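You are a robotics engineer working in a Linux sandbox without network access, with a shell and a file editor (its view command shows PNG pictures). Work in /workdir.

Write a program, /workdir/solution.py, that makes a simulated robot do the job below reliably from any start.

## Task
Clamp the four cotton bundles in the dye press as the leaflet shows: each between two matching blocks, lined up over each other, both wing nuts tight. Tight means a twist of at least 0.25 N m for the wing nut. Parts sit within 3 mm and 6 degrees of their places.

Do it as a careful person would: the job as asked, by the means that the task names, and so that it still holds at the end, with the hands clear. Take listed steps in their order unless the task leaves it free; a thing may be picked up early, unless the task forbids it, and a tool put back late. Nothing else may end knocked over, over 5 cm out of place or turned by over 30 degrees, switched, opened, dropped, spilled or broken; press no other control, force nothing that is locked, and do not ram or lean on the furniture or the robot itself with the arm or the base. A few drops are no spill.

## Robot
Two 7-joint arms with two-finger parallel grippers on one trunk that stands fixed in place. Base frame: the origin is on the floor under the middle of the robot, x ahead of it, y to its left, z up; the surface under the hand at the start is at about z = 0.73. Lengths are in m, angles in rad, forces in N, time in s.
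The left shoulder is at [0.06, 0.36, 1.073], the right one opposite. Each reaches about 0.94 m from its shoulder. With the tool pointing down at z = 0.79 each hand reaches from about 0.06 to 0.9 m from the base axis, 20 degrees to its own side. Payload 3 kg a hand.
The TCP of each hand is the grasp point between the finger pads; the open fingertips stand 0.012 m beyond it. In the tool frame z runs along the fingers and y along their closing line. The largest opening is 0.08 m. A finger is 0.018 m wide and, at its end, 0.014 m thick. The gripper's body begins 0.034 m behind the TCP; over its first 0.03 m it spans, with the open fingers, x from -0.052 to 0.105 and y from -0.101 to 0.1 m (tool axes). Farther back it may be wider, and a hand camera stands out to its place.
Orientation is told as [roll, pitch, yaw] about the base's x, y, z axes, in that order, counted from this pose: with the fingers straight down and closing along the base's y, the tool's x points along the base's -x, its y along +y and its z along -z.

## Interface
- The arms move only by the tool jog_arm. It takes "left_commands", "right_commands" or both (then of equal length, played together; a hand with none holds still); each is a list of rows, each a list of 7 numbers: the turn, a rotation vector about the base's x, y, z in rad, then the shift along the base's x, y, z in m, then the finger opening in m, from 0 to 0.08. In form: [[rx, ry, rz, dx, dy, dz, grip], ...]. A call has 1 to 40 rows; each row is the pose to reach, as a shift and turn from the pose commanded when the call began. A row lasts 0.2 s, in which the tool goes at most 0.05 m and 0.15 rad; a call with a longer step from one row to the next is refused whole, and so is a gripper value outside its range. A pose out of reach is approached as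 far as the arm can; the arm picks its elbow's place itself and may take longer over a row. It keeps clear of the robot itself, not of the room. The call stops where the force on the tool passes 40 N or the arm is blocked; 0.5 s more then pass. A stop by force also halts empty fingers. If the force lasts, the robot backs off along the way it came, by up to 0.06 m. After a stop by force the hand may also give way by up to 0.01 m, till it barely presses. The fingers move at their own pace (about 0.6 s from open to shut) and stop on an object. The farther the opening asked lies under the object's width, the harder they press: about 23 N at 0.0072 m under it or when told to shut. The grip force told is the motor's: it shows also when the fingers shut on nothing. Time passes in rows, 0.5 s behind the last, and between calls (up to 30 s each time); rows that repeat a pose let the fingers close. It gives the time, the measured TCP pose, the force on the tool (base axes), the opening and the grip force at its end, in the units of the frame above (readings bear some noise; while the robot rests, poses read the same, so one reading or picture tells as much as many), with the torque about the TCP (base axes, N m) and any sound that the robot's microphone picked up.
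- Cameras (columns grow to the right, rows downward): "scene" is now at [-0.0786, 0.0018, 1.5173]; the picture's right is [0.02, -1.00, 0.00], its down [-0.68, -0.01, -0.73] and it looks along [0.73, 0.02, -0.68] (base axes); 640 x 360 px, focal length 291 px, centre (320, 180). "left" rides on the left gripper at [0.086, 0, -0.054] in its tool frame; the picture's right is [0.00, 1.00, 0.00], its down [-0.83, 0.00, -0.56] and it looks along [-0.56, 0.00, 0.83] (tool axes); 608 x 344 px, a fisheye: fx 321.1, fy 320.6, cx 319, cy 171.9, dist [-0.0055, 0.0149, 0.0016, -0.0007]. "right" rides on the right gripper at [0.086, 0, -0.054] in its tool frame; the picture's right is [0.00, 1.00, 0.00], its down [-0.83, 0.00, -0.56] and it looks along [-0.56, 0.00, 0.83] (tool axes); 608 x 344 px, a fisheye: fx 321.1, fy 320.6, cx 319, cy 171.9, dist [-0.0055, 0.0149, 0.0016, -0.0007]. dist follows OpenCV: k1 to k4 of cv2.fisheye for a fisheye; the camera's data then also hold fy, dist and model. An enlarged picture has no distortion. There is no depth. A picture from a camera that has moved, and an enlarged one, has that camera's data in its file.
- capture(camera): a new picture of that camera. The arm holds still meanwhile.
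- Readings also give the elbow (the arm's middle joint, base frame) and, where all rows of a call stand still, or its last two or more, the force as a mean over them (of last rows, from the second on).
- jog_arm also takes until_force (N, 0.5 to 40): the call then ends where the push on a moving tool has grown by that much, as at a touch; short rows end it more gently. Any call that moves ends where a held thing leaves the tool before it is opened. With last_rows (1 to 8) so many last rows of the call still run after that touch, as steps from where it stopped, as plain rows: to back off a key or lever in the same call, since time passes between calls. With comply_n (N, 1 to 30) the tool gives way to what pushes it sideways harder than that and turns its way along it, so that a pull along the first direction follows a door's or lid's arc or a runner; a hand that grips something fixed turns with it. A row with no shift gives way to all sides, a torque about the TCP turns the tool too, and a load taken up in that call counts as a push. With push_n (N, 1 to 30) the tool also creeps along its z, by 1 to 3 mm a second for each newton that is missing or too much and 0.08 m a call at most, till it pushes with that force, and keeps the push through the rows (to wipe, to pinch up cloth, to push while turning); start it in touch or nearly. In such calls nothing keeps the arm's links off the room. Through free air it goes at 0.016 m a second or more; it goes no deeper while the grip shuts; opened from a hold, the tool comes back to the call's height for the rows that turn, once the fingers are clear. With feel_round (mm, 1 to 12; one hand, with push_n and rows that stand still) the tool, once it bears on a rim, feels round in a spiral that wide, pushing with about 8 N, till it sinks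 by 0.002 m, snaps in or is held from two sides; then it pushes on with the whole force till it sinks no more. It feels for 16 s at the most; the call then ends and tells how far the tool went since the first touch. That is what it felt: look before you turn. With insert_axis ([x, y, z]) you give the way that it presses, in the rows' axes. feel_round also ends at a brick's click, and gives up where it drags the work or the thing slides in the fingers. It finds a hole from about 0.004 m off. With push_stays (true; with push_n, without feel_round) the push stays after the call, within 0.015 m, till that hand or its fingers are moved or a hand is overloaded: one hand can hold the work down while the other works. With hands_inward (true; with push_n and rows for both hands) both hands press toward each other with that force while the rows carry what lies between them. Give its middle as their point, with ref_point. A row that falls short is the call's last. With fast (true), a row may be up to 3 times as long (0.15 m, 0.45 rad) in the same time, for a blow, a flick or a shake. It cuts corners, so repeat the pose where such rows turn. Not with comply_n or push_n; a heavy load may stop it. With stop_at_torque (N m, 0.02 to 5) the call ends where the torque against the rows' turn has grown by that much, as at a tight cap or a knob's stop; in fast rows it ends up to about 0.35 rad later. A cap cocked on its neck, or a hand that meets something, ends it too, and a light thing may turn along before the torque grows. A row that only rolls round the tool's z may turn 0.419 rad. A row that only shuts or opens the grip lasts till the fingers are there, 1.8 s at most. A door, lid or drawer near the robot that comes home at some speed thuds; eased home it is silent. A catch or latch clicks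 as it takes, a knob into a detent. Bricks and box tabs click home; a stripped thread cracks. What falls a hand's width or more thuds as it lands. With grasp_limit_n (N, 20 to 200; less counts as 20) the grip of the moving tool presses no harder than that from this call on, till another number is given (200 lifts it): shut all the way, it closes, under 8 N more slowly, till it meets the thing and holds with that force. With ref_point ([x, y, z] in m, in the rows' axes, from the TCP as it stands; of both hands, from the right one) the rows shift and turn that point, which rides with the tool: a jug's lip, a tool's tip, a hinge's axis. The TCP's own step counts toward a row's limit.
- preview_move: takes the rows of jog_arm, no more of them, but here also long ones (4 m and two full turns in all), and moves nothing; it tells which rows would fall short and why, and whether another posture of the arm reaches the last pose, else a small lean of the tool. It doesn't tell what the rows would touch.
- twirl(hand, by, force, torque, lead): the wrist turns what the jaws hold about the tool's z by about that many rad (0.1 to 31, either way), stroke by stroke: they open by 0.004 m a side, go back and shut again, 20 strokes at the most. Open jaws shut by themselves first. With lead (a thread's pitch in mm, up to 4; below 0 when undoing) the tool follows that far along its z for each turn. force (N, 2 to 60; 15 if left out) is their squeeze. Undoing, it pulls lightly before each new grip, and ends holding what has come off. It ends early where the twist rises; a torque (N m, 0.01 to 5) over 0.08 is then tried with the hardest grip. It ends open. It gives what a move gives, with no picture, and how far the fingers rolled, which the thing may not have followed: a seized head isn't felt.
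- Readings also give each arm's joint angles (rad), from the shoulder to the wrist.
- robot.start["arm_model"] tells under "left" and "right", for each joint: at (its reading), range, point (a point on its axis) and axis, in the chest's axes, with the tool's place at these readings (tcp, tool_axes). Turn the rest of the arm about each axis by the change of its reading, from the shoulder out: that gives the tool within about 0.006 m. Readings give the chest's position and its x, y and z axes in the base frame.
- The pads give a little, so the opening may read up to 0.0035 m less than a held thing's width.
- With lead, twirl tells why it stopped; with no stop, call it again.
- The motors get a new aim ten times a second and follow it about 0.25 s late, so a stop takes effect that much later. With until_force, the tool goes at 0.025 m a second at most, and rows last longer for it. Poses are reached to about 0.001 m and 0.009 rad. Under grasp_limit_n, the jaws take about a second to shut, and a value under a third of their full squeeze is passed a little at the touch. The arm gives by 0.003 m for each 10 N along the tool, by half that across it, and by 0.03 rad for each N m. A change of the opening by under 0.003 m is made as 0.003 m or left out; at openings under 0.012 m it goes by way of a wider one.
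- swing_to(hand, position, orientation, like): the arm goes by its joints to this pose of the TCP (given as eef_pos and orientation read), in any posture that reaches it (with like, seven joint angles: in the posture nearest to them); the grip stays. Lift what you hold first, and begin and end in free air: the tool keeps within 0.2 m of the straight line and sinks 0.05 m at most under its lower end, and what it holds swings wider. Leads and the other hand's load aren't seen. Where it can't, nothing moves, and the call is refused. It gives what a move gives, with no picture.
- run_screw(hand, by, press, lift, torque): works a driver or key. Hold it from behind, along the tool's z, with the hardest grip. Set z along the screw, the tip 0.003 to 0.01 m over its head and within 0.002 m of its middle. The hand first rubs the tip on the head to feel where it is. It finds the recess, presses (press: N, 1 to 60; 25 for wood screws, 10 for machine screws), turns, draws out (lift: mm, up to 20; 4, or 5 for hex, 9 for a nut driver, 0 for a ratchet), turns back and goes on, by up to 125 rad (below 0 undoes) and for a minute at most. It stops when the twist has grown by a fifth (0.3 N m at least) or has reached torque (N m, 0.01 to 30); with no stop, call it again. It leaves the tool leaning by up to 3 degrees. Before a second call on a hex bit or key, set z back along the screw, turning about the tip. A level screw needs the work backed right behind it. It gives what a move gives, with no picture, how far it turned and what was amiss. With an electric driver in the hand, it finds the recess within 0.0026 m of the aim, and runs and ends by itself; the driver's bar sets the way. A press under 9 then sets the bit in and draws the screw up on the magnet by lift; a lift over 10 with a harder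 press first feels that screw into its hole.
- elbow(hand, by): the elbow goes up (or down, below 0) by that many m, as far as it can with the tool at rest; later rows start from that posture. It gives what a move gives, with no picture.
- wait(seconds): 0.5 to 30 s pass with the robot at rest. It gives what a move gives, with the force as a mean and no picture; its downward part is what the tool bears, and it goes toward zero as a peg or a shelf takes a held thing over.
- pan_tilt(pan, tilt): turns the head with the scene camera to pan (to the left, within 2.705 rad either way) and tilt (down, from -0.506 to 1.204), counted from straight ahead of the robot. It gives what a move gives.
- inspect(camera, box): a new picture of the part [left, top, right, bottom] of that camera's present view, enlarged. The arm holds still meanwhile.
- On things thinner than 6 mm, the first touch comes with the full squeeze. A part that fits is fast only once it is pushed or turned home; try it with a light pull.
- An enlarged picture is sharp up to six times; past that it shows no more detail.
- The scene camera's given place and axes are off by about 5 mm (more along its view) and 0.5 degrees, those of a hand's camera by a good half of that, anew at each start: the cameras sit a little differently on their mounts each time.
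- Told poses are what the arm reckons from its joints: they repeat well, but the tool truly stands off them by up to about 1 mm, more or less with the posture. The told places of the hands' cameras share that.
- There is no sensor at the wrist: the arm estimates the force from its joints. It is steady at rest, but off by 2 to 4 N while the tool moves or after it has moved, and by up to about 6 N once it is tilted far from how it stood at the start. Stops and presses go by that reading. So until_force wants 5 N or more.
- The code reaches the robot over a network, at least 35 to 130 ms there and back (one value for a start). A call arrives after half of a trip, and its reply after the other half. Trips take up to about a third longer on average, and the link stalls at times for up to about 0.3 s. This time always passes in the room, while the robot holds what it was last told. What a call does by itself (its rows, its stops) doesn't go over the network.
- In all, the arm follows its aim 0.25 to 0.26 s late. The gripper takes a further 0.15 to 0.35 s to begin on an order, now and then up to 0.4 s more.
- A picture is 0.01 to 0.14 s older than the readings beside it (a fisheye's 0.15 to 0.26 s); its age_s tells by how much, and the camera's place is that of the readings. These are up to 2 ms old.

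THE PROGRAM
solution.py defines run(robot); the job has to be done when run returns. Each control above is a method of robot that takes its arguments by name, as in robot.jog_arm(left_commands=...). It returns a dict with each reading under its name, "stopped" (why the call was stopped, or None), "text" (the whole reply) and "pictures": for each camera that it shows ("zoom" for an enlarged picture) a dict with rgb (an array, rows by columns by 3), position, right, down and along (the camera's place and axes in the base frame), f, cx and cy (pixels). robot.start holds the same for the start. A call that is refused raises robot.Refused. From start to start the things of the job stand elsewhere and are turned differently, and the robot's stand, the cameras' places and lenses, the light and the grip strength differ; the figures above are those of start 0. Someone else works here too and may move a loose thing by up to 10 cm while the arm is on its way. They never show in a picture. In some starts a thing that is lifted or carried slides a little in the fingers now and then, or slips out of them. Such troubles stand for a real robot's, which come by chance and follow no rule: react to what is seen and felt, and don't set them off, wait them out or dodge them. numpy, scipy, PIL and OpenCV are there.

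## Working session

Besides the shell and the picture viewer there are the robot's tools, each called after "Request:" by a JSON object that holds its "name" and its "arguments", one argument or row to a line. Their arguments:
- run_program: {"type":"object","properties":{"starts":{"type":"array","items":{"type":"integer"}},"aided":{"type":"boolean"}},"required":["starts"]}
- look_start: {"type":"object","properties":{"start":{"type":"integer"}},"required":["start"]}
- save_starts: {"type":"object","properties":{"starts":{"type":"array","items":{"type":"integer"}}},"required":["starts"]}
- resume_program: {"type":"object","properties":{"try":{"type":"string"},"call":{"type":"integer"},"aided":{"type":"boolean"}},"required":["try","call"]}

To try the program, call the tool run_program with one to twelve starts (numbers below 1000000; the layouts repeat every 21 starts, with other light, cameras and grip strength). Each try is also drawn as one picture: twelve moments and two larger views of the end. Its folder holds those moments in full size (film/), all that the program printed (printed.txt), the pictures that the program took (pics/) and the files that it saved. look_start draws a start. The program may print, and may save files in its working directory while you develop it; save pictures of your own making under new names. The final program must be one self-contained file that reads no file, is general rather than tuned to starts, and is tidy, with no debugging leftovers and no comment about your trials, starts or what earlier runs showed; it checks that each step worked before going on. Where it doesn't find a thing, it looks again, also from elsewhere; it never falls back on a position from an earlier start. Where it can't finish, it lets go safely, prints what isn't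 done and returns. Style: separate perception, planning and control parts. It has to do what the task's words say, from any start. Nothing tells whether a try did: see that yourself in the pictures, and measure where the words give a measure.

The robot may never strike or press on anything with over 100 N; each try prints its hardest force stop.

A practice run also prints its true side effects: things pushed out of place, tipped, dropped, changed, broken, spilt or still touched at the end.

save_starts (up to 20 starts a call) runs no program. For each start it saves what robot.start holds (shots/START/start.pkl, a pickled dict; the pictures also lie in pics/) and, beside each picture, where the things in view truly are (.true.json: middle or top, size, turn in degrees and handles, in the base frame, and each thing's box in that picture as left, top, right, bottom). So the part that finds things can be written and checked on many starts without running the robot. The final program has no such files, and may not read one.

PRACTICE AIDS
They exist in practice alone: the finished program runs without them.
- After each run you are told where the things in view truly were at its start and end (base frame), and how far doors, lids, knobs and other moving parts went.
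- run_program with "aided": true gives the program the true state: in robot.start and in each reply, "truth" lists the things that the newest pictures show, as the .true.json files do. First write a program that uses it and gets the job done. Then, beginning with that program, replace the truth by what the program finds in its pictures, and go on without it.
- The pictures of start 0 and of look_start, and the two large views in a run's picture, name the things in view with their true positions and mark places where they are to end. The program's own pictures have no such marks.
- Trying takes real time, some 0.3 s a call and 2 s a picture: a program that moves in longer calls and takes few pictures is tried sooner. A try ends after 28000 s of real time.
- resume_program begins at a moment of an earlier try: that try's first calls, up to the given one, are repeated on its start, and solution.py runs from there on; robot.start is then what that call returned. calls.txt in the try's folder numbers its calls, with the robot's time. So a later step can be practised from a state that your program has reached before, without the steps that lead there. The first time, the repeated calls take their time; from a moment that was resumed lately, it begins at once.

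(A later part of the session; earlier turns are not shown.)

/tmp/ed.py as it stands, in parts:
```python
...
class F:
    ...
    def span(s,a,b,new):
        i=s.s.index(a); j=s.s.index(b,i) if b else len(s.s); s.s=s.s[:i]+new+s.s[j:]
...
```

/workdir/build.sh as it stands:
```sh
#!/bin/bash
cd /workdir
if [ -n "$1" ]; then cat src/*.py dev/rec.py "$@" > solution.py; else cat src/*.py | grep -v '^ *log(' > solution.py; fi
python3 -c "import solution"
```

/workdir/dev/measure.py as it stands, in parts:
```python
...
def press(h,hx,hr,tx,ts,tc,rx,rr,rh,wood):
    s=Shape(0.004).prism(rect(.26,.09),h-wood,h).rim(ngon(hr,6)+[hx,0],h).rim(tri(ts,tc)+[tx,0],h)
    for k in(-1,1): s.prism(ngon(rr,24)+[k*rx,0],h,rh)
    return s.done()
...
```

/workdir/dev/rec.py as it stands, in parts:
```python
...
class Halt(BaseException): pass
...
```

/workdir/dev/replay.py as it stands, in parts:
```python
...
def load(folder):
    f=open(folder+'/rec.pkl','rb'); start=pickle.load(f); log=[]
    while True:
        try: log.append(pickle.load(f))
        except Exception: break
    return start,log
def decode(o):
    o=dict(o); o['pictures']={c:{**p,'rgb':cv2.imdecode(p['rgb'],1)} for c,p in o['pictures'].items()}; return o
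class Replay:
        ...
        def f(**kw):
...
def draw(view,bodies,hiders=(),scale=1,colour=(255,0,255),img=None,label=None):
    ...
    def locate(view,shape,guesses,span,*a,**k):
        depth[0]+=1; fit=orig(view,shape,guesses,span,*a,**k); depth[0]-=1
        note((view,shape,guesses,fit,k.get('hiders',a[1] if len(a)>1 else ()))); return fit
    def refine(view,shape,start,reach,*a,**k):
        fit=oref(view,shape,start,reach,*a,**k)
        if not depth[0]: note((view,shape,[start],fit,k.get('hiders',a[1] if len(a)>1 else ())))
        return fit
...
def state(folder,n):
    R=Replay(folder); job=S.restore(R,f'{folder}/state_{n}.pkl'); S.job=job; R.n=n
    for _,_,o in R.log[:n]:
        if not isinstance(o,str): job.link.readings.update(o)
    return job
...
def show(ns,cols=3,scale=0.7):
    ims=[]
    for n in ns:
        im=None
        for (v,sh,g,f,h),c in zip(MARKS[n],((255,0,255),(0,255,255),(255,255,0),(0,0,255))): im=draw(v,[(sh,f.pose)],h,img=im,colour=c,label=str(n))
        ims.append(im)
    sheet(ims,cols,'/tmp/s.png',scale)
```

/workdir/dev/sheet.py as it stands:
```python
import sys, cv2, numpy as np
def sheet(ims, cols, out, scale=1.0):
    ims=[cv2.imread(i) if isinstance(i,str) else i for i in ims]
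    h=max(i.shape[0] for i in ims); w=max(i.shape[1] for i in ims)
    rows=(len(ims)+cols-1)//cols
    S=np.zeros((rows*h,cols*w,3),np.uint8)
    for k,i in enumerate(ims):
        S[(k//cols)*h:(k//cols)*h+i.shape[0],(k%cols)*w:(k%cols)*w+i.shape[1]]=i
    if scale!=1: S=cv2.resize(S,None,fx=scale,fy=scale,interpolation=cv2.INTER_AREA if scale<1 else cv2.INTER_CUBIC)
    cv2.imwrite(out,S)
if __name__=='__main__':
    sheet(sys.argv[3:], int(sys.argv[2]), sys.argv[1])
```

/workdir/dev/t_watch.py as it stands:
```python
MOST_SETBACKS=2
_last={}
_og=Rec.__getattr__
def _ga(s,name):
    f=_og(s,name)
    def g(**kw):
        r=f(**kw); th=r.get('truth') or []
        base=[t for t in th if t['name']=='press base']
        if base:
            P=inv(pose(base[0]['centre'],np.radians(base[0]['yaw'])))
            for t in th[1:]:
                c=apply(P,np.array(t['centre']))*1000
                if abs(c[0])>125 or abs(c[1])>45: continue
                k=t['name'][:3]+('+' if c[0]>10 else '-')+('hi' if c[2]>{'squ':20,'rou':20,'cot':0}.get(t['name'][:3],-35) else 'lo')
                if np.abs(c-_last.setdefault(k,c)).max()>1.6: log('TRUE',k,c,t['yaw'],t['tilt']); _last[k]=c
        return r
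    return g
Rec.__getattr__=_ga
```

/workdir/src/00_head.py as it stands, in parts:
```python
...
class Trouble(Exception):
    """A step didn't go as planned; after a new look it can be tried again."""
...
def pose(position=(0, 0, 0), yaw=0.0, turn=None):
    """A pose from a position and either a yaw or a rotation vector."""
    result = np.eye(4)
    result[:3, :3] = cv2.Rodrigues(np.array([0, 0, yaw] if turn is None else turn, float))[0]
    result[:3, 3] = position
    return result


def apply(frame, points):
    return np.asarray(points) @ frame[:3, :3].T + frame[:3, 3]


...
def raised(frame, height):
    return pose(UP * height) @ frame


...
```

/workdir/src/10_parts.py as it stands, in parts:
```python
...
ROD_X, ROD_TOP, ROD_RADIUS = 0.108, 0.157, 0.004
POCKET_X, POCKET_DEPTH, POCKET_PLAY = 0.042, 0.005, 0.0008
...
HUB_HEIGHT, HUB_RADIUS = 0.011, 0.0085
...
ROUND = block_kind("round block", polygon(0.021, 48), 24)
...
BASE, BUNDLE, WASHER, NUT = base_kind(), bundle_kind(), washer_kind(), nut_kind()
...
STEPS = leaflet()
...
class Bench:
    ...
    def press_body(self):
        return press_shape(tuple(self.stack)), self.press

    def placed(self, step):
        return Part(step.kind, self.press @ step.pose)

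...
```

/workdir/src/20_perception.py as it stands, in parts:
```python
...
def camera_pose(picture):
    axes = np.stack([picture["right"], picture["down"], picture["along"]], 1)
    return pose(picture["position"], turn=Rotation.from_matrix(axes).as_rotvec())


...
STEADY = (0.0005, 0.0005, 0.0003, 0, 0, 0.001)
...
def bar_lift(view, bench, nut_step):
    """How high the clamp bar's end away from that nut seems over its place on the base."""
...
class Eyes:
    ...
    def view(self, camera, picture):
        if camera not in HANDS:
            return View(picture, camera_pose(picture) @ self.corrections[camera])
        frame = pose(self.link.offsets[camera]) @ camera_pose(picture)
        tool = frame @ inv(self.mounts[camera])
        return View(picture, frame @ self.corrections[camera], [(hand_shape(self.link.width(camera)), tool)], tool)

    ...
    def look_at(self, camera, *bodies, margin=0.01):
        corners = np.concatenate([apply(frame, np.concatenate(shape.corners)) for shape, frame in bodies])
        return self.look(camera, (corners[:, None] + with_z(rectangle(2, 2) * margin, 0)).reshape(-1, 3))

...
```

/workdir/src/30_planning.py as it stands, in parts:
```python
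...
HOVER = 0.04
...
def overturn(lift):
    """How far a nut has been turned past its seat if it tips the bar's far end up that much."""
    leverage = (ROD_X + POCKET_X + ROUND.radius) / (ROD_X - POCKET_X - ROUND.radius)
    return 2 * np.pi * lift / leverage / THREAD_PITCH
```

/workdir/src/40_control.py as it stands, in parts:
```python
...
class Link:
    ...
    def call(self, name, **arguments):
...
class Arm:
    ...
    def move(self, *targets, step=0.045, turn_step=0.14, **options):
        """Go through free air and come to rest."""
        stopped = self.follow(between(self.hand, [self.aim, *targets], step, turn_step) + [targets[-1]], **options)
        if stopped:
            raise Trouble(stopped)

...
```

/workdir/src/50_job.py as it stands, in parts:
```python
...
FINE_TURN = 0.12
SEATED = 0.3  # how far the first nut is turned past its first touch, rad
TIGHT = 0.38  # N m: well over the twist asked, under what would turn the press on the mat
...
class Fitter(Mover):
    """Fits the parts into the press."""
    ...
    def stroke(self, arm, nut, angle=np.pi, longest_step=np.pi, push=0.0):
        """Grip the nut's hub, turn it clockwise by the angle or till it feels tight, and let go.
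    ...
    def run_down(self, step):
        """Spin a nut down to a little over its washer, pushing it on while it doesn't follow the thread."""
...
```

```bash
cd /workdir && grep -n "past" runs/039_start5/log.txt | awk '{print $1,$3}' | tr '\n' ';' ; cat > /tmp/a.py <<'E'
import sys; sys.path.insert(0,'dev')
from replay import *
start,log=load('runs/039_start5')
idx=[i+1 for i,(n,k,o) in enumerate(log) if n=='inspect' and k['camera']=='scene']
print(idx); print([log[i-1][1]['box'] for i in idx[:3]])
ims=[]
for i in (idx[0],idx[3],idx[-7],idx[-6]):
    p=decode(log[i-1][2])['pictures']['zoom']; im=np.ascontiguousarray(p['rgb'][:,:,::-1]); cv2.putText(im,str(i),(4,16),0,.55,(0,255,255)); ims.append(im); print(im.shape,p['f'])
sheet(ims,2,'/tmp/s.png',1.2)
E
python3 /tmp/a.py
```

```text
42:67 0.08;54:80 0.29;66:93 0.76;73:101 0.75;80:109 0.75;87:117 0.75;94:125 0.76;101:133 0.77;108:141 0.75;115:149 0.75;122:157 0.75;129:165 0.76;136:173 0.76;143:181 0.77;164:210 -0.22;176:223 -0.23;188:236 -0.22;200:249 -0.21;212:262 -0.14;224:275 0.40;238:288 3.71;257:307 -0.17;318:411 -0.38;327:421 -0.94;[9, 54, 67, 80, 93, 101, 109, 117, 125, 133, 141, 149, 157, 165, 173, 181, 190, 197, 210, 223, 236, 249, 262, 275, 288, 307, 391, 398, 411, 421, 485]
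[[144, 146, 517, 234], [284, 137, 376, 190], [284, 137, 376, 190]]
(360, 640, 3) 513.9
(360, 640, 3) 2034.3
(360, 640, 3) 2034.3
(360, 640, 3) 2034.3
```

View /tmp/s.png

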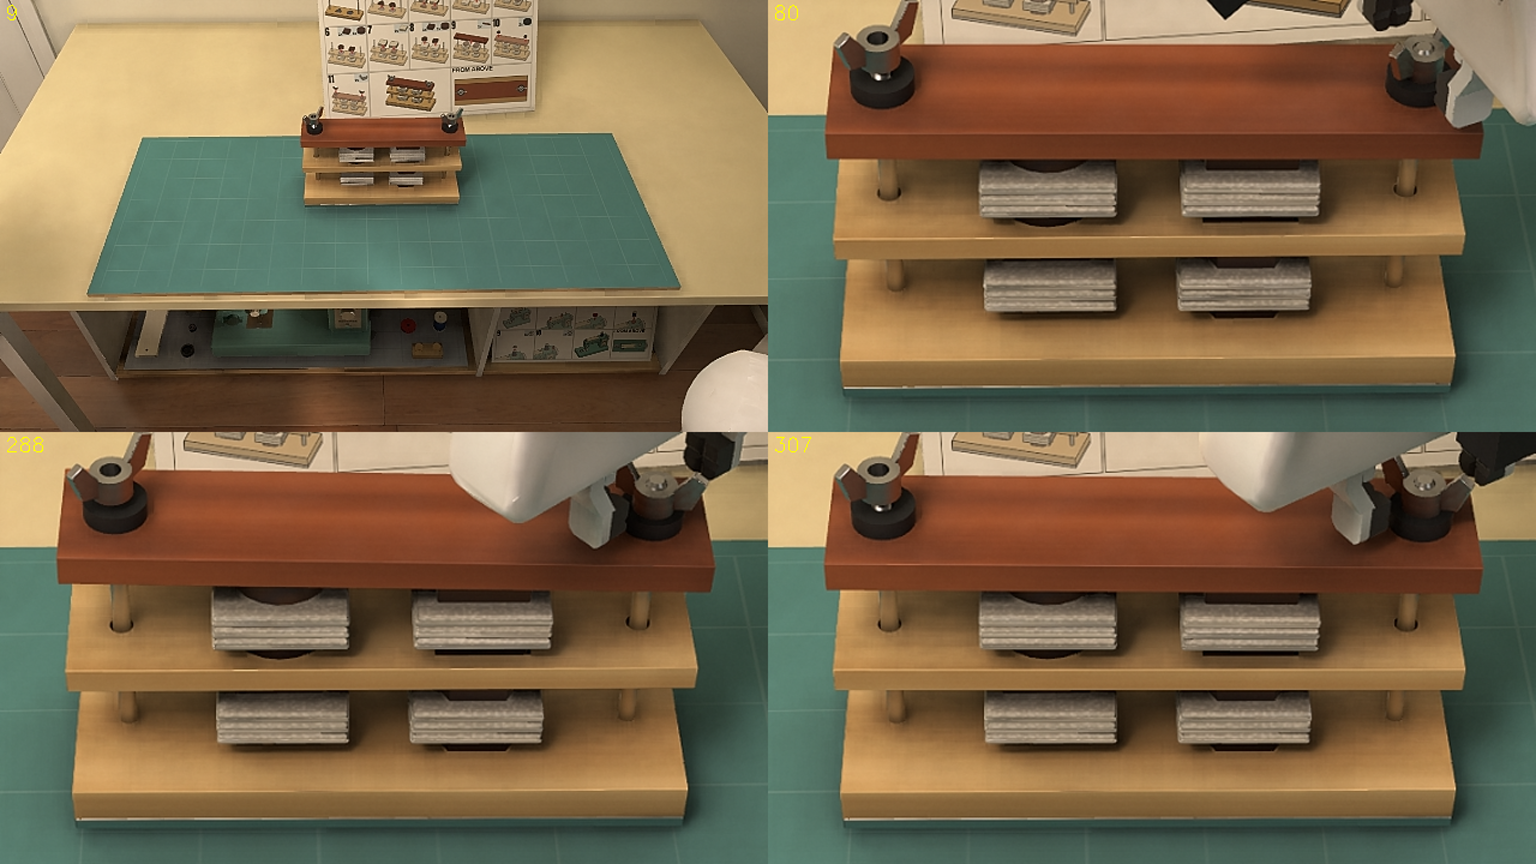

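```bash
cd /workdir && cat > /tmp/a.py <<'E'
import sys; sys.path.insert(0,'dev')
from replay import *
start,log=load('runs/039_start5')
idx=[i+1 for i,(n,k,o) in enumerate(log) if n=='inspect' and k['camera']=='scene' and k['box'][2]-k['box'][0]<100]
def edge(im,x0,x1,y0,y1):
    p=im[y0:y1,x0:x1].astype(float).mean(1); g=np.linalg.norm(np.diff(p,axis=0),axis=1); k=g.argmax(); a=max(k-3,0); w=g[a:k+4]**2
    return y0+(w*np.arange(a,a+len(w))).sum()/w.sum()
ref=None
for i in idx:
    p=decode(log[i-1][2])['pictures']['zoom']; im=p['rgb']
    e=np.array([edge(im,60,85,118,140),edge(im,135,160,25,50),edge(im,70,100,315,335), edge(im,540,585,120,145)])
    if ref is None: ref=e
    print(i,log[i-1][1]['box'],np.round((ref-e)*1.05/p['f']*1000/0.77,2), np.round(np.array(p['position'])*1000,1))
E
python3 /tmp/a.py
```

```text
54 [284, 137, 376, 190] [0. 0. 0. 0.] [ -81.1   -0.5 1512.9]
67 [284, 137, 376, 190] [ 0.09  0.08 -0.    0.01] [ -81.1   -0.5 1512.9]
80 [284, 137, 376, 190] [ 0.24  0.07 -0.    0.04] [ -81.1   -0.5 1512.9]
93 [284, 137, 376, 190] [ 0.4   0.23  0.   -0.11] [ -81.1   -0.5 1512.9]
101 [284, 137, 376, 190] [ 0.4   0.44  0.   -0.15] [ -81.1   -0.5 1512.9]
109 [284, 137, 376, 190] [0.39 0.44 0.   0.04] [ -81.1   -0.5 1512.9]
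117 [284, 137, 376, 190] [0.39 0.44 0.   0.02] [ -81.1   -0.5 1512.9]
125 [284, 137, 376, 190] [ 0.39  0.44 -0.    0.19] [ -81.1   -0.5 1512.9]
133 [284, 137, 376, 190] [ 0.39  0.44 -0.    0.23] [ -81.1   -0.5 1512.9]
141 [284, 137, 376, 190] [ 0.5   0.55 -0.    0.31] [ -81.1   -0.5 1512.9]
149 [284, 137, 376, 190] [ 0.46  0.63 -0.    0.36] [ -81.1   -0.5 1512.9]
157 [284, 137, 376, 190] [ 0.4   0.62 -0.    0.33] [ -81.1   -0.5 1512.9]
165 [284, 137, 376, 190] [0.4  0.63 0.   0.34] [ -81.1   -0.5 1512.9]
173 [284, 137, 376, 190] [0.39 0.63 0.   0.34] [ -81.1   -0.5 1512.9]
181 [284, 137, 376, 190] [ 0.39  0.63 -0.    0.52] [ -81.1   -0.5 1512.9]
197 [284, 137, 376, 190] [ 0.39  0.64 -0.    0.51] [ -81.1   -0.5 1512.9]
210 [284, 137, 376, 190] [0.62 0.63 0.28 0.01] [ -81.1   -0.5 1512.9]
223 [284, 137, 376, 190] [0.62 0.63 0.3  0.23] [ -81.1   -0.5 1512.9]
236 [284, 137, 376, 190] [0.61 0.63 0.3  0.37] [ -81.1   -0.5 1512.9]
249 [284, 137, 376, 190] [0.62 0.63 0.07 0.33] [ -81.1   -0.5 1512.9]
262 [284, 137, 376, 190] [0.64 0.72 0.3  0.34] [ -81.1   -0.5 1512.9]
275 [284, 137, 376, 190] [1.16 0.87 0.31 0.08] [ -81.1   -0.5 1512.9]
288 [284, 137, 376, 190] [ 4.14  3.58  0.32 -0.55] [ -81.1   -0.5 1512.9]
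307 [284, 137, 376, 190] [ 0.82  0.63  0.32 -1.48] [ -81.1   -0.5 1512.9]
398 [284, 137, 377, 190] [ 0.   -0.11  0.   -1.62] [ -81.1   -0.5 1512.9]
411 [284, 137, 377, 190] [-0.46 -0.55  0.   -0.92] [ -81.1   -0.5 1512.9]
421 [284, 137, 377, 190] [-0.52 -0.54  0.02 -0.72] [ -81.1   -0.5 1512.9]
485 [284, 137, 376, 190] [-0.52 -0.64  0.   -0.82] [ -81.    -0.3 1512.9]
```

```bash
cd /workdir && cat > dev/t_x.py <<'E'
FROM='/workdir/runs/036_start5/state_496.pkl'
def _t(self):
    step=[s for s in STEPS if s.kind is NUT][::-1][0]
    def lift(): return bar_lift(self.eyes.look_at("scene", self.bench.press_body), self.bench, step)
    arm,nut=self.run_down(step)
    nut,_=self.stroke(arm,nut)
    level=lift(); a=0
    for way,stop in ((1,lambda l,k:l>0.0035),(-1,lambda l,k:k>12),(1,lambda l,k:l>0.003)):
        for k in range(30):
            nut,tw=self.stroke(arm,nut,way*0.35); a+=way*0.35
            l=lift()-level
            self.link.call('wait',seconds=3); l2=lift()-level
            log('curve','%.2f %.2f %.2f %.2f'%(a,(nut[2,3]-self.bench.placed(step).pose[2,3])*1000,l*1000,l2*1000))
            if stop(l,k): break
    raise Halt()
Fitter.tighten=_t
E
./build.sh dev/t_watch.py dev/t_x.py
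```

```text
(no output)
```

Request:
{"name": "resume_program", "arguments": {
  "try": "036_start5",
  "call": 496,
  "aided": true
}}

```text
start 5: the program ran to its end; ended at 1509 s after 596 calls; force stops 0; side effects: none; picture: runs/040_start5/film.png
truly, at the start (base frame, m): press base middle [0.673, -0.042, 0.817], turned -90.0 degrees; middle board middle [0.732, 0.258, 0.745], turned -90.0 degrees; clamp bar middle [0.734, -0.342, 0.746], turned -90.0 degrees; triangle block middle [0.546, 0.207, 0.746], turned -90.0 degrees; triangle block middle [0.636, 0.127, 0.746], turned -120.0 degrees; cotton bundle middle [0.539, -0.282, 0.748], turned -96.0 degrees; hexagon block middle [0.632, 0.363, 0.746], turned -65.0 degrees; hexagon block middle [0.542, 0.285, 0.746], turned -95.0 degrees; cotton bundle middle [0.539, -0.382, 0.748], turned -92.0 degrees; round block middle [0.632, 0.207, 0.746], turned -40.0 degrees; round block middle [0.542, 0.129, 0.746], turned -70.0 degrees; cotton bundle middle [0.634, -0.282, 0.748], turned -88.0 degrees; square block middle [0.542, 0.363, 0.746], turned -15.0 degrees; square block middle [0.632, 0.285, 0.746], turned -45.0 degrees; cotton bundle middle [0.634, -0.382, 0.748], turned -84.0 degrees; thick washer middle [0.534, -0.031, 0.743], turned 19.0 degrees
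truly, at the end (base frame, m): press base middle [0.673, -0.042, 0.817], turned -90.0 degrees; middle board middle [0.673, -0.042, 0.813], turned -90.0 degrees; clamp bar middle [0.674, -0.043, 0.87], turned -90.0 degrees; triangle block middle [0.678, 0.0, 0.767], turned -89.0 degrees; triangle block middle [0.672, 0.004, 0.8], turned 31.0 degrees; cotton bundle middle [0.674, -0.083, 0.784], turned -90.0 degrees; hexagon block middle [0.674, -0.083, 0.8], turned -90.0 degrees; hexagon block middle [0.673, -0.083, 0.767], turned -89.0 degrees; cotton bundle middle [0.674, -0.083, 0.838], turned -90.0 degrees; round block middle [0.673, 0.0, 0.855], turned -40.0 degrees; round block middle [0.673, 0.001, 0.822], turned -69.0 degrees; cotton bundle middle [0.674, -0.001, 0.784], turned -90.0 degrees; square block middle [0.674, -0.083, 0.822], turned 0.0 degrees; square block middle [0.673, -0.083, 0.855], turned -90.0 degrees; cotton bundle middle [0.674, 0.0, 0.838], turned -89.0 degrees; thick washer middle [0.673, 0.065, 0.884], turned 28.0 degrees
halted at 18
cpu 30
```

```bash
cd /workdir; grep -E "curve|TRUE" runs/040_start5/log.txt | cut -d' ' -f3- | tr '\n' ';'
```

```text
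0.35 1.43 -0.00 0.01;0.70 1.36 0.02 0.02;1.05 1.29 0.06 0.05;1.40 1.22 0.07 0.07;1.75 1.15 0.10 0.09;2.10 1.08 0.14 0.13;2.45 1.01 0.16 0.17;2.80 0.94 0.32 0.31;3.15 0.87 0.41 0.42;3.50 0.80 0.44 0.45;3.85 0.73 0.47 0.48;4.20 0.66 0.55 0.54;4.55 0.59 0.53 0.53;4.90 0.52 0.53 0.54;5.25 0.45 0.54 0.54;5.60 0.38 0.55 0.55;5.95 0.31 0.57 0.57;6.30 0.25 0.56 0.57;6.65 0.18 0.53 0.51;7.00 0.11 0.53 0.52;7.35 0.04 0.60 0.60;7.70 -0.03 0.57 0.56;8.05 -0.10 0.53 0.53;8.40 -0.17 0.52 0.54;8.75 -0.24 0.60 0.56;thi-hi [-107.0 0.0 64.0] 27.00 0;9.10 -0.31 0.55 0.57;9.45 -0.38 0.57 0.59;cla-hi [1.0 1.0 53.0] -90.00 1;thi-hi [-107.0 -1.0 66.0] 28.00 1;9.80 -0.45 2.34 2.36;10.15 -0.52 2.78 2.76;10.50 -0.59 3.07 3.06;10.15 -0.52 2.96 2.96;9.80 -0.45 2.80 2.81;9.45 -0.38 2.39 2.39;9.10 -0.31 2.25 2.22;thi-hi [-107.0 0.0 63.0] 27.00 0;8.75 -0.24 0.66 0.67;8.40 -0.17 0.62 0.63;8.05 -0.10 0.59 0.59;7.70 -0.03 0.58 0.57;7.35 0.04 0.57 0.57;7.00 0.11 0.51 0.52;6.65 0.18 0.52 0.51;6.30 0.25 0.51 0.53;5.95 0.31 0.52 0.52;5.60 0.38 0.52 0.56;5.95 0.31 0.56 0.57;6.30 0.25 0.53 0.53;6.65 0.18 0.56 0.52;7.00 0.11 0.53 0.52;7.35 0.04 0.56 0.57;7.70 -0.03 0.53 0.54;8.05 -0.10 0.52 0.51;8.40 -0.17 0.24 0.25;8.75 -0.24 0.13 0.13;9.10 -0.31 0.09 0.08;9.45 -0.38 0.19 0.19;thi-hi [-107.0 -1.0 66.0] 28.00 1;9.80 -0.45 1.98 2.02;10.15 -0.52 2.35 2.35;10.50 -0.59 2.70 2.70;10.85 -0.66 2.90 2.93;11.20 -0.73 3.50 3.46;
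```

```bash
cd /workdir
cat > /tmp/a.py <<'E'
import glob,gzip,pickle,numpy as np,re
for d in sorted(glob.glob('runs/03[1-6]*')):
    fs=sorted(glob.glob(d+'/state_*.pkl'),key=lambda f:int(re.findall(r'_(\d+)\.pkl',f)[0]))
    if not fs: continue
    P=[pickle.load(gzip.open(f))['press'] for f in (fs[0],fs[-1])]
    z=[l.split()[5][:-1] for l in open(d+'/log.txt') if l.split()[1]=='nut' and l.split()[2] not in('set','turned')]
    print(d,*['(%.3f %.3f %d)'%(p[0,3],p[1,3],np.degrees(np.arctan2(p[1,0],p[0,0]))) for p in P],z[-4:])
E
python3 /tmp/a.py; sed -n 93,98p src/30_planning.py; sed -n 465,503p src/30_planning.py
```

```text
runs/031_start0 (0.793 0.054 177) (0.729 -0.017 -86) ['0.6', '1.1', '0.8', '0.6']
runs/031_start2 (0.863 0.025 -89) (0.715 -0.031 -92) []
runs/031_start5 (0.673 -0.042 -89) (0.673 -0.042 -89) ['5.7', '3.3', '1.6', '8.5']
runs/031_start8 (0.717 -0.037 -89) (0.717 -0.036 -89) ['7.5']
runs/034_start2 (0.715 -0.031 -92) (0.716 -0.031 -92) []
runs/035_start1 (0.720 0.054 -89) (0.720 0.054 -89) ['0.6', '0.7', '0.3', '0.6']
runs/035_start23 (0.864 0.025 -89) (0.734 -0.000 -90) ['0.9', '0.4', '0.7', '0.2']
runs/035_start29 (0.717 -0.037 -89) (0.717 -0.037 -89) ['1.0', '0.4', '0.7', '0.3']
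runs/035_start3 (0.777 -0.035 -90) (0.715 -0.029 -88) ['5.0', '-0.3', '1.1', '1.4']
runs/035_start4 (0.829 -0.040 -89) (0.716 -0.030 -88) ['3.9', '-0.7', '3.9', '-0.5']
runs/035_start6 (0.871 -0.006 -90) (0.718 -0.032 -93) []
runs/035_start7 (0.777 -0.003 -88) (0.734 0.001 -89) ['0.5', '0.5', '0.4', '0.5']
runs/035_start9 (0.790 0.024 173) (0.719 -0.031 -85) ['0.6', '0.8', '0.5', '0.4']
runs/036_start3 (0.777 -0.035 -90) (0.715 -0.031 -88) ['0.6', '0.5', '0.6', '0.0']
runs/036_start4 (0.829 -0.040 -89) (0.716 -0.030 -87) ['0.7', '0.6', '0.8', '0.4']
runs/036_start5 (0.673 -0.042 -89) (0.673 -0.042 -89) ['0.7', '1.2', '0.5', '0.6']
runs/036_start6 (0.871 -0.006 -90) (0.717 -0.031 -93) ['0.8', '0.8', '0.8', '0.4']


def nearer_hand(point):
    return min(HANDS, key=lambda hand: norm(point - shoulder(hand)))




def awkwardness(press, bench):
    """How many parts would have to be passed from hand to hand with the press there; infinite if out of reach."""
    total = 0
    for step in bench.to_do:
        place = apply(press @ step.pose, UP * FINGER_TIP)
        putters = {hand for hand in HANDS if reaches(hand, place)}
        takers = {hand for hand in HANDS for part in bench.loose if part.kind is step.kind
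                  and (SIDE[hand] * part.middle[1] > 0 or reaches(hand, part.middle))}
        if not putters or (takers and not putters & takers):
            total += 1 if putters and step.kind not in PLANKS else np.inf
    return total


def crowding(press, bench):
    """About how many parts would lie too near the press there to be gripped."""
    middles = apply(inv(press), np.reshape([part.middle for part in bench.loose], (-1, 3)))
    return np.clip(1 - box_gap(middles[:, :2], BASE_SIZE / 2) / 0.07, 0, 1).sum()


def best_walk(bench):
    """The walk that brings the press to where it saves the most work; None where it is best left."""
    best, least = None, awkwardness(bench.press, bench)
    if least <= WALK_COST:
        return None
    goals = [pose((x, y, MAT_Z), yaw) for x, y, yaw in
             grid(np.arange(0.6, 0.765, 0.01), np.arange(-0.06, 0.065, 0.015), (-np.pi / 2, np.pi / 2))]
    goals = [goal for goal in goals if past_mat(bench.mat, apply(goal, with_z(BASE.outline, 0))).max() < 0.005]
    costs = [10 * awkwardness(goal, bench) + crowding(goal, bench) + 5 * norm((goal - bench.press)[:3, 3])
             for goal in goals]
    for cost, goal in sorted(zip(costs, goals), key=lambda entry: entry[0])[:40]:
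        for strides in stride_pairs(bench.press, goal) if cost + WALK_COST + 1 < least else ():
            walk = walk_of(strides, bench)
            if walk and cost + walk.cost < least:
                best, least = walk, cost + walk.cost
    return best if least < np.inf else best_approach(bench)
```

```bash
cd /workdir && sed -n 61,104p src/50_job.py && sed -n 236,296p src/10_parts.py && cat dev/ed.py
```

```text
    def get_bearings(self):
        """Find the mat and the press, and calibrate all cameras on them."""
        sights = [self.eyes.sight_mat()]
        self.bench = Bench(sights[0].place)
        self.seek_missing()
        press = self.bench.press
        if press is None:
            raise Trouble("the press isn't in view")
        for hand in HANDS:
            for turn in (1.2, -0.4):
                self.travel(hand, lookout(hand, press[:3, 3], turn), MAX_OPENING)
                sights.append(self.eyes.sight(hand, BASE.shape, press))
            sights.append(self.eyes.sight_pads(hand))
        self.clear_hands()
        self.bench = Bench(*self.eyes.calibrate(sights + [self.eyes.sight("scene", BASE.shape, press)]))

    def review_press(self):
        """Measure anew where the press stands and whether its uppermost parts are in place."""
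        bench = self.bench
        hand = min(HANDS, key=lambda hand: norm((self.arms[hand].aim - bench.press)[:3, 3]))
        self.travel(hand, lookout(hand, bench.press[:3, 3], -0.4, height=0.38), MAX_OPENING)
        bench.press = find_press(self.eyes.look_at(hand, bench.press_body, margin=0.08), bench)
        view = self.eyes.look_at(hand, bench.press_body)
        bench.press = follow_press(view, bench)
        check_tops(view, bench, 0.0005)

    def seek_missing(self):
        """Survey the bench with the scene camera, then with the hands' cameras while something is missing."""
        bench, wanted = self.bench, self.bench.missing
        self.clear_hands()
        self.eyes.survey("scene", bench)
        for turn, hand, aside in product((0, 1.4, 2.6), HANDS[::-1], (0.06, 0.33)):
            if not bench.missing or (BASE in wanted and BASE not in bench.missing):
                return
            log("missing", [kind.name for kind in bench.missing])
            spot = apply(bench.mat, (0.04 * (turn - 1.4), aside * SIDE[hand], 0))
            self.travel(hand, lookout(hand, spot, turn), MAX_OPENING)
            self.eyes.survey(hand, bench)
            if bench.missing and BASE not in wanted and turn and aside < 0.1:
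                view = self.eyes.look_at(hand, bench.press_body)
                for stray in filter(None, (find_stray(view, kind, bench) for kind in bench.missing)):
                    bench.add(stray)


@dataclass
class Bench:
    """What is known of the things on the table."""
    mat: np.ndarray = None
    press: np.ndarray = None
    stack: list = field(default_factory=list)  # the steps that are done
    loose: list = field(default_factory=list)
    snags: list = field(default_factory=list)  # tool poses that an arm failed to get to

    @property
    def to_do(self):
        return [step for step in STEPS if step not in self.stack]

    @property
    def missing(self):
        """How many parts of each kind are neither in the press nor known to lie about."""
        if self.press is None:
            return Counter([BASE])
        return Counter(step.kind for step in self.to_do) - Counter(part.kind for part in self.loose)

    @property
    def tops(self):
        """The steps that are done and that no later one covers."""
        def covers(upper, lower):
            way = (upper.pose - lower.pose)[:3, 3]
            return way[2] > 0 and abs(way[0]) < upper.kind.radius

        return [step for step in self.stack if not any(covers(other, step) for other in self.stack)]

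    @property
    def base(self):
        return Part(BASE, self.press)

    @property
    def press_body(self):
        return press_shape(tuple(self.stack)), self.press

    def placed(self, step):
        return Part(step.kind, self.press @ step.pose)

    def add(self, part):
        if part.kind is BASE:
            self.press = part.pose
        elif all(norm(part.middle - other.middle) > 0.015 for other in self.loose + list(map(self.placed, self.stack))):
            self.loose.append(part)

    def shuns(self, tool):
        """Whether an arm has failed more than once to get to that pose or over it."""
        return sum(norm(at_height(tool, 0) - at_height(snag, 0)) < 0.05 for snag in self.snags) > 1

    def without(self, *parts):
        return replace(self, loose=[part for part in self.loose if part not in parts],
                       stack=[step for step in self.stack if step not in parts])

    def bodies(self):
        return [self.press_body] + [part.body for part in self.loose] if self.press is not None else []

    def surroundings(self):
        return joined([(shape, self.mat) for shape in (TABLE, MAT, BACKDROP)] + self.bodies())


def sub(s,a,b):
    assert a in s,a
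    return s.replace(a,b)
class F:
    def __init__(s,n):
        import glob
        s.p=glob.glob('/workdir/src/%s*'%n)[0] if '/' not in n else n
    def __enter__(s): s.s=open(s.p).read(); return s
    def __call__(s,a,b):
        assert s.s.count(a)==1,(s.s.count(a),a); s.s=s.s.replace(a,b)
    def span(s,a,b,new):
        i=s.s.index(a); j=s.s.index(b,i) if b else len(s.s); s.s=s.s[:i]+new+s.s[j:]
    def __exit__(s,e,*a):
        if e is None: open(s.p,'w').write(s.s)
```

```bash
cd /workdir && sed -n 336,339p src/20_perception.py; grep -n "least_support\|support" src/10_parts.py | head; cat runs/03[1-9]*/log.txt | awk '$2=="nut" && $3!="set" && $3!="turned" {split($3,a,"/"); print a[1]}' | sort -n | awk '{v[NR]=$1} END {print NR, v[1],v[2],v[3],v[4],v[5],v[10],v[20],v[int(NR/2)]}'; cat runs/03[1-9]*/log.txt | awk '$2=="press" {split($3,a,"/"); print a[1]}' | sort -n | awk '{v[NR]=$1} END {print NR, v[1],v[2],v[3],v[4],v[5],v[10],v[20],v[int(NR/2)]}'
```

```text
def is_found(kind, fit):
    return fit.support > (0.6 if kind is BUNDLE else 0.68)


243 0.86 0.89 0.89 0.90 0.90 0.92 0.94 0.97
638 0.56 0.62 0.62 0.62 0.63 0.70 0.75 0.98
```

```bash
cd /workdir && for f in runs/03[1-9]*/log.txt; do awk -v f=$f '$2=="ACTION"{a=$3" "$4" "$5" "$6" "$7} $2=="press" {split($3,b,"/"); if (b[1]<0.74) print substr(f,6,11),$0,"|",a}' $f; done
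```

```text
031_start8/ 415 press 0.65/225 [1.0 0.1 -0.2] [-0.0 0.0 -0.0] | MOUNT 15 washer right g0
035_start1/ 586 press 0.65/285 [0.1 -0.4 -0.2] [-0.0 0.0 -0.1] | MOUNT 17 wing nut right
035_start1/ 603 press 0.73/282 [-0.7 -0.2 -0.1] [0.0 -0.0 0.0] | MOUNT 17 wing nut right
035_start1/ 788 press 0.69/281 [-0.5 -0.4 -0.1] [0.0 -0.0 -0.1] | MOUNT 17 wing nut right
035_start1/ 827 press 0.70/282 [-0.8 -0.1 -0.1] [0.0 -0.0 -0.0] | MOUNT 17 wing nut right
035_start1/ 855 press 0.71/282 [-0.7 -0.3 -0.1] [0.0 -0.0 -0.0] | MOUNT 17 wing nut right
035_start3/ 621 press 0.72/280 [0.3 0.3 0.1] [-0.0 0.0 0.0] | MOUNT 17 wing nut right
035_start3/ 692 press 0.72/281 [-0.7 0.3 -0.1] [-0.0 -0.0 0.1] | MOUNT 17 wing nut right
035_start3/ 847 press 0.62/235 [-0.4 1.0 -0.0] [0.0 0.0 -0.1] | MOUNT 17 wing nut right
035_start3/ 864 press 0.62/281 [-0.2 0.2 -0.0] [0.0 -0.0 -0.0] | MOUNT 17 wing nut right
035_start9/ 492 press 0.62/296 [0.2 0.1 -0.2] [-0.0 0.0 -0.0] | MOUNT 15 washer right g0
035_start9/ 601 press 0.68/285 [-0.5 0.5 0.3] [0.0 0.0 0.0] | MOUNT 17 wing nut right
035_start9/ 832 press 0.73/281 [-0.6 0.1 -0.0] [-0.0 -0.0 -0.0] | MOUNT 17 wing nut right
036_start3/ 540 press 0.63/283 [0.1 0.1 -0.1] [0.0 -0.0 0.0] | MOUNT 17 wing nut right
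036_start3/ 600 press 0.72/280 [0.3 0.3 -0.0] [-0.0 -0.0 0.1] | MOUNT 17 wing nut right
036_start6/ 475 press 0.71/238 [-0.3 0.2 -0.1] [0.0 -0.0 0.0] | MOUNT 11 round block left
037_start5/ 73 press 0.56/281 [-0.5 0.8 0.2] [-0.0 -0.0 0.0] | 
```

```bash
cd /workdir && cat > /tmp/a.py <<'E'
import sys; sys.path.insert(0,'dev')
from replay import *
import glob,re
S.log=lambda *a:None
ims=[]
for folder,n in (('runs/035_start1',788),('runs/035_start9',601),('runs/036_start3',540)):
    ns=sorted(int(re.findall(r'_(\d+)\.pkl',f)[0]) for f in glob.glob(folder+'/state_*.pkl'))
    job=state(folder,max(k for k in ns if k<n)); R=job.link.robot
    for _,_,o in R.log[:n]:
        if not isinstance(o,str): job.link.readings.update(o)
    name,k,o=R.log[n-1]; v=job.eyes.view(k['camera'],decode(o)['pictures']['zoom']); b=job.bench
    hid=[b.placed(s).body for s in b.stack]
    fit=S.refine(v,S.BASE.shape,b.press,0.002,S.STEADY,hid); print(k['camera'],fit.support)
    ims.append(draw(v,[(S.BASE.shape,fit.pose)],hid,label=str(n)))
sheet(ims,3,'/tmp/s.png',0.9)
E
python3 /tmp/a.py
```

```text
right 0.5373665480427047
right 0.6771929824561403
right 0.6254416961130742
```

View /tmp/s.png

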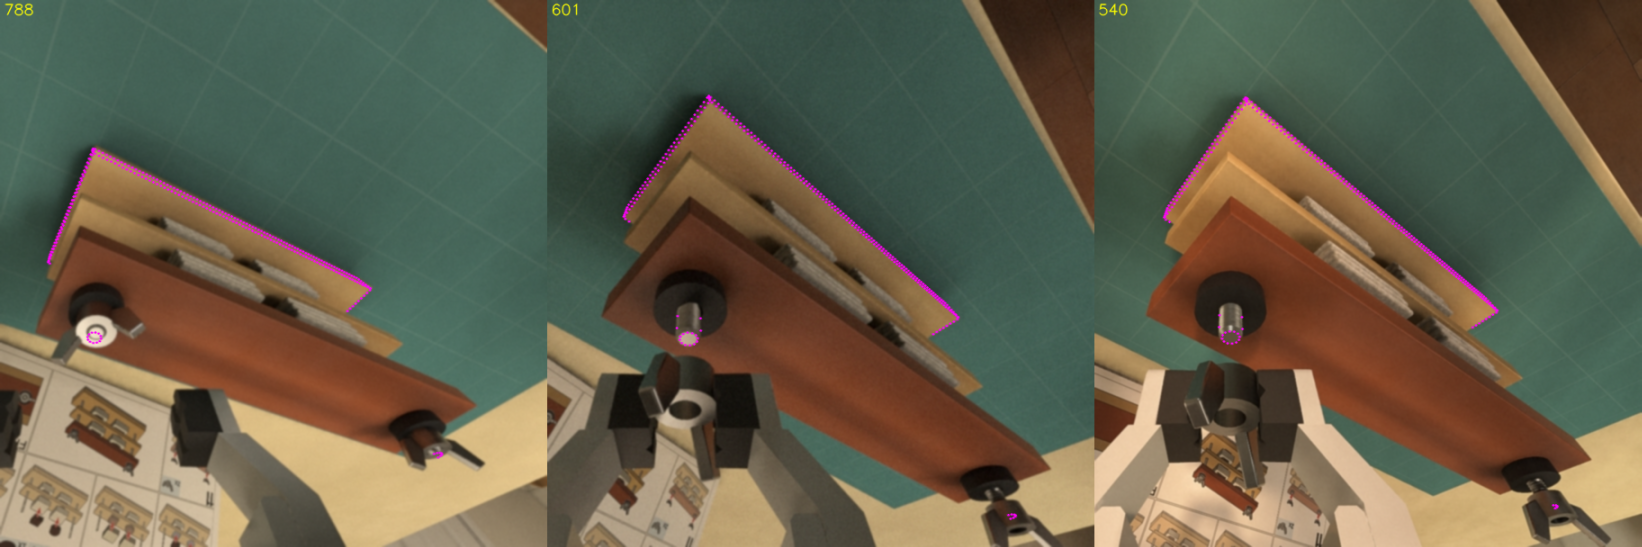

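```bash
cd /workdir && sed -n 149,235p src/00_head.py; sed -n 104,119p src/10_parts.py; sed -n 230,235p src/10_parts.py; sed -n 167,177p src/30_planning.py
```

```text
class Shape:
    """A body made of convex prisms, with sample points along the edges that a camera can see."""

    def __init__(self, step, fuzz=0.0002, is_round=False):
        self.step, self.fuzz = step, fuzz  # between samples; how far real edges stray from them
        self.is_round = is_round
        self.solids, self.corners = [], []
        self.points, self.tangents = np.zeros((0, 3)), np.zeros((0, 3))
        self.faces, self.sharp = np.zeros((0, 2, 3)), np.zeros(0, bool)

    def edge(self, start, end, faces, sharp=True, frame=EYE):
        count = max(1, round(norm(end - start) / self.step))
        along = (np.arange(count)[:, None] + 0.5) / count
        turn = frame[:3, :3].T
        self.points = np.r_[self.points, apply(frame, start + along * (end - start))]
        self.tangents = np.r_[self.tangents, [unit(end - start) @ turn] * count]
        self.faces = np.r_[self.faces, [np.array(faces) @ turn] * count]
        self.sharp = np.r_[self.sharp, [sharp] * count]
        return self

    def prism(self, outline, low, high, frame=EYE, edges=True, ends=True, rounding=0.0):
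        """Rounded edges show only against the background, and that much farther in."""
        outline, low, high = grown(outline, -rounding), low + rounding, high - rounding
        under, over, sides = with_z(outline, low), with_z(outline, high), with_z(outward(outline), 0)
        for i in range(len(outline) if edges else 0):
            j = (i + 1) % len(outline)
            if ends:
                self.edge(under[i], under[j], (sides[i], -UP), not rounding, frame)
                self.edge(over[i], over[j], (sides[i], UP), not rounding, frame)
            self.edge(under[j], over[j], (sides[i], sides[j]), not rounding and sides[i] @ sides[j] < 0.85, frame)
        planes = np.r_[np.c_[sides, -(sides * under).sum(1)], [[0, 0, 1, -high], [0, 0, -1, low]]]
        self.solids.append(planes @ inv(frame))
        self.corners.append(apply(frame, np.r_[under, over]))
        return self

    def box(self, x, y, z):
        """A plain box between the given limits; it only hides and blocks things."""
        outline = rectangle(abs(x[1] - x[0]), abs(y[1] - y[0])) + [np.mean(x), np.mean(y)]
        return self.prism(outline, *z, edges=False)

    def rim(self, outline, z, face=UP):
        corners = with_z(outline, z)
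        for start, end in zip(corners, np.roll(corners, -1, 0)):
            self.edge(start, end, (face, face))
        return self

    def join(self, other, frame):
        turn = frame[:3, :3].T
        self.solids += [planes @ inv(frame) for planes in other.solids]
        self.corners += [apply(frame, corners) for corners in other.corners]
        self.points = np.r_[self.points, apply(frame, other.points)]
        self.tangents = np.r_[self.tangents, other.tangents @ turn]
        self.faces, self.sharp = np.r_[self.faces, other.faces @ turn], np.r_[self.sharp, other.sharp]
        return self

    def gap(self, points):
        """A lower bound on how far the nearest of the points is from the body."""
        planes = np.concatenate(self.solids)
        firsts = np.cumsum([0] + [len(solid) for solid in self.solids[:-1]])
        return np.maximum.reduceat(planes[:, :3] @ points.T + planes[:, 3:], firsts).min()

    def hides(self, points, eye, margin):
        """Which points lie behind the body, grown by that much, as seen from the eye."""
        hidden = np.zeros(len(points), bool)
        for planes in self.solids:
            start = points @ planes[:, :3].T + planes[:, 3] - margin
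            end = planes[:, :3] @ eye + planes[:, 3] - margin
            cross = start / np.where(start == end, 1e-12, start - end)
            enter = np.where(start > 0, np.where(end > 0, 2, cross), 0).max(1)
            leave = np.where((start <= 0) & (end > 0), cross, 1).min(1)
            hidden |= enter < leave
        return hidden

    def visible(self, eye):
        """Indices of the edge samples that show from the eye."""
        facing = (self.faces @ (eye - self.points)[:, :, None])[:, :, 0] > 0
        shown = np.flatnonzero(np.where(self.sharp, facing.any(1), facing[:, 0] != facing[:, 1]))
        return shown[~self.hides(self.points[shown], eye, -0.0002)]


def joined(bodies):
    whole = Shape(0)
    for shape, frame in bodies:
        whole.join(shape, frame)
    return whole


def rod_shape(low, step, corners):
    """A rod from that height up to its chamfered tip."""
    shape = Shape(step, is_round=True).prism(polygon(ROD_RADIUS, corners), low, ROD_TOP - 0.0015, ends=False)
    return shape.rim(polygon(0.003, corners), ROD_TOP)


def base_kind():
    outline = rectangle(*BASE_SIZE)
    shape = Shape(0.003).prism(outline, 0.008, BASE_TOP - 0.0002).prism(outline, 0, 0.008, edges=False)
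    shape.rim(polygon(0.024 + POCKET_PLAY / np.cos(np.pi / 6), 6) + [POCKET_X, 0], BASE_TOP)
    shape.rim(cut_triangle(0.0162 + POCKET_PLAY, 0.024 + POCKET_PLAY) - [POCKET_X, 0], BASE_TOP)
    for x in (-ROD_X, ROD_X):
        shape.join(rod_shape(BASE_TOP, 0.006, 12), pose((x, 0, 0)))
    return Kind("press base", shape, outline, BASE_TOP, 1, [])



@cache
def press_shape(steps):
    return joined([(BASE.shape, EYE)] + [step.body for step in steps])


def landmark_of(step):
    """The body, in the frame of the press, that a small part has to fit on or into; None if it only lies."""
    if step.kind in (WASHER, NUT):
        return ROD_TIP, pose((step.pose[0, 3], 0, 0))
    holders = [Part(BASE, EYE)] + [other for other in STEPS if other.kind is BOARD]
    return next((holder.body for holder in holders if holder.pose[2, 3] < step.pose[2, 3]
                 < holder.pose[2, 3] + holder.kind.height), None)


# ---- Gripping and moving parts
```

```bash
cd /workdir && cat > /tmp/a.py <<'E'
import sys; sys.path.insert(0,'dev')
from replay import *
import glob,re
S.log=lambda *a:None
ims=[]
for folder,nn in (('runs/035_start1',(603,788,827)),('runs/035_start3',(621,692,847,864)),('runs/036_start3',(600,))):
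  ns=sorted(int(re.findall(r'_(\d+)\.pkl',f)[0]) for f in glob.glob(folder+'/state_*.pkl'))
  job=state(folder,max(k for k in ns if k<nn[0])); R=job.link.robot
  for n in nn:
    for _,_,o in R.log[:n]:
        if not isinstance(o,str): job.link.readings.update(o)
    name,k,o=R.log[n-1]; v=job.eyes.view(k['camera'],decode(o)['pictures']['zoom']); b=job.bench
    hid=[b.placed(s).body for s in b.stack]
    rod=np.array([0,-0.108,0.15])@b.press[:3,:3]
    D=lambda f:'%.2f %s'%(f.support,np.round((S.apply(f.pose,rod)-S.apply(b.press,rod))*1000,1))
    LOOSE=(0.001,0.001,0.0003,0,0,0.01)
    print(folder[5:],n,D(S.refine(v,S.BASE.shape,b.press,0.002,S.STEADY,hid)),'| loose',D(S.refine(v,S.BASE.shape,b.press,0.002,LOOSE,hid)),'| loc',D(S.locate(v,S.BASE.shape,[b.press],0.004,LOOSE,hid)),'| whole',D(S.locate(v,b.press_body[0],[b.press],0.006,LOOSE)))
E
python3 /tmp/a.py
```

```text
035_start1 603 0.73 [-0.6 -0.2 -0.1] | loose 0.72 [-0.6 -0.2 -0.1] | loc 0.73 [-0.6 -0.2 -0. ] | whole 0.68 [-0.1 -0.   0. ]
035_start1 788 0.54 [0.1 0.  0. ] | loose 0.50 [-0.  -0.   0.1] | loc 0.69 [-2.7 -0.2  0.1] | whole 0.63 [-1.8  0.1  0.1]
035_start1 827 0.52 [-0.6  0.2  0.1] | loose 0.63 [-0.9  0.1 -0. ] | loc 0.71 [-3.5 -0.   0. ] | whole 0.58 [-2.6  0.2  0.1]
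035_start3 621 0.72 [0.1 0.1 0. ] | loose 0.76 [0.2 0.1 0. ] | loc 0.77 [0.2 0.2 0.1] | whole 0.72 [0.6 0.1 0.1]
035_start3 692 0.68 [-0.4  0.4 -0. ] | loose 0.82 [-0.   0.4 -0.1] | loc 0.82 [-0.1  0.4 -0.1] | whole 0.77 [ 0.3  0.3 -0. ]
035_start3 847 0.61 [-1.7 -1.6 -0.1] | loose 0.66 [-3.  -1.8 -0.1] | loc 0.92 [-5.5  1.7 -0.1] | whole 0.57 [-3.9  1.9 -0.4]
035_start3 864 0.60 [-0.9  2.3 -0.1] | loose 0.70 [-2.   2.5 -0. ] | loc 0.64 [-2.6  2.5  0.1] | whole 0.59 [-2.2  2.6  0.1]
036_start3 600 0.72 [0.1 0.1 0. ] | loose 0.79 [0.3 0.1 0. ] | loc 0.79 [0.3 0.1 0. ] | whole 0.71 [0.5 0.3 0.1]
```

```bash
cd /workdir && cat > /tmp/e.py <<'E'
from ed import F
with F('20') as f:
    f('''    fit = refine(view, shape, bench.press @ place, 0.002, STEADY, hiders)
''','''    fit = refine(view, shape, bench.press @ place, 0.002, STEADY, hiders)
    if fit.support < 0.75:
        pushed = locate(view, shape, [bench.press @ place], 0.004, PUSHED, hiders)
        fit = pushed if pushed.support > fit.support + 0.08 else fit
''')
    f('''STEADY = (0.0005, 0.0005, 0.0003, 0, 0, 0.001)
''','''STEADY = (0.0005, 0.0005, 0.0003, 0, 0, 0.001)
PUSHED = (0.001, 0.001, 0.0003, 0, 0, 0.01)
''')
    f("which shouldn't have moved, from","which shouldn't have moved much, from")
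with F('30') as f:
    f("(ROD_X - POCKET_X - ROUND.radius)","(ROD_X - HUB_RADIUS - POCKET_X - ROUND.radius)")
with F('10') as f:
    f('''    snags: list = field(default_factory=list)  # tool poses that an arm failed to get to
''','''    snags: list = field(default_factory=list)  # tool poses that an arm failed to get to
    seated: list = field(default_factory=list)  # the nuts that bear on their washers
''')
with F('50') as f:
    f("SEATED = 0.3  # how far the first nut is turned past its first touch, rad","SEATED = 2.0  # rad: how far the first nut is left past its first touch, for what the bundles will give")
    f("self.bench.placed(step).pose[2, 3] - 0.0015)","self.bench.placed(step).pose[2, 3] - 0.002)")
    f.span("        level, past = lift(), 0.0","        in_a_row = 0",'''        height = lift()
        for _ in range(18):
            nut, twist = self.stroke(arm, nut, np.pi / 2, 4 * FINE_TURN)
            before, height = height, lift()
            past = overturn(height - before)
            log("past", "%.2f" % past)
            if twist > TIGHT or past > SEATED / 2:
                self.bench.seated.append(step)
                if past > SEATED + 2 * FINE_TURN:
                    self.stroke(arm, nut, max(SEATED - past, -np.pi / 2))
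                return arm.move(raised(arm.aim, HOVER))
        raise Trouble("the first wing nut doesn't come down on its washer")

    def seat_second_nut(self, step):
        """Turn it down till it clamps the bar against the first one."""
        arm, nut = self.run_down(step)
        for _ in range(18):
            nut, twist = self.stroke(arm, nut, np.pi / 2, 2 * FINE_TURN)
            if twist > 0.75 * TIGHT:
                self.bench.seated.append(step)
                return arm.move(raised(arm.aim, HOVER))
        raise Trouble("the second wing nut doesn't come down on its washer")

    def tighten(self):
        """Seat both nuts, then tighten them in turn till each is still tight after the other.

        The bar has to stay level meanwhile: clamped askew, it leaves one pile loose, which then creeps away.
        """
        nuts = [step for step in STEPS if step.kind is NUT][::-1]
        for step, seat in zip(nuts, (self.seat_first_nut, self.seat_second_nut)):
            if step not in self.bench.seated:
                seat(step)
''')
E
PYTHONPATH=dev python3 /tmp/e.py && echo "FROM='/workdir/runs/036_start5/state_496.pkl'" > dev/t_x.py; ./build.sh dev/t_watch.py dev/t_x.py
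```

```text
(no output)
```

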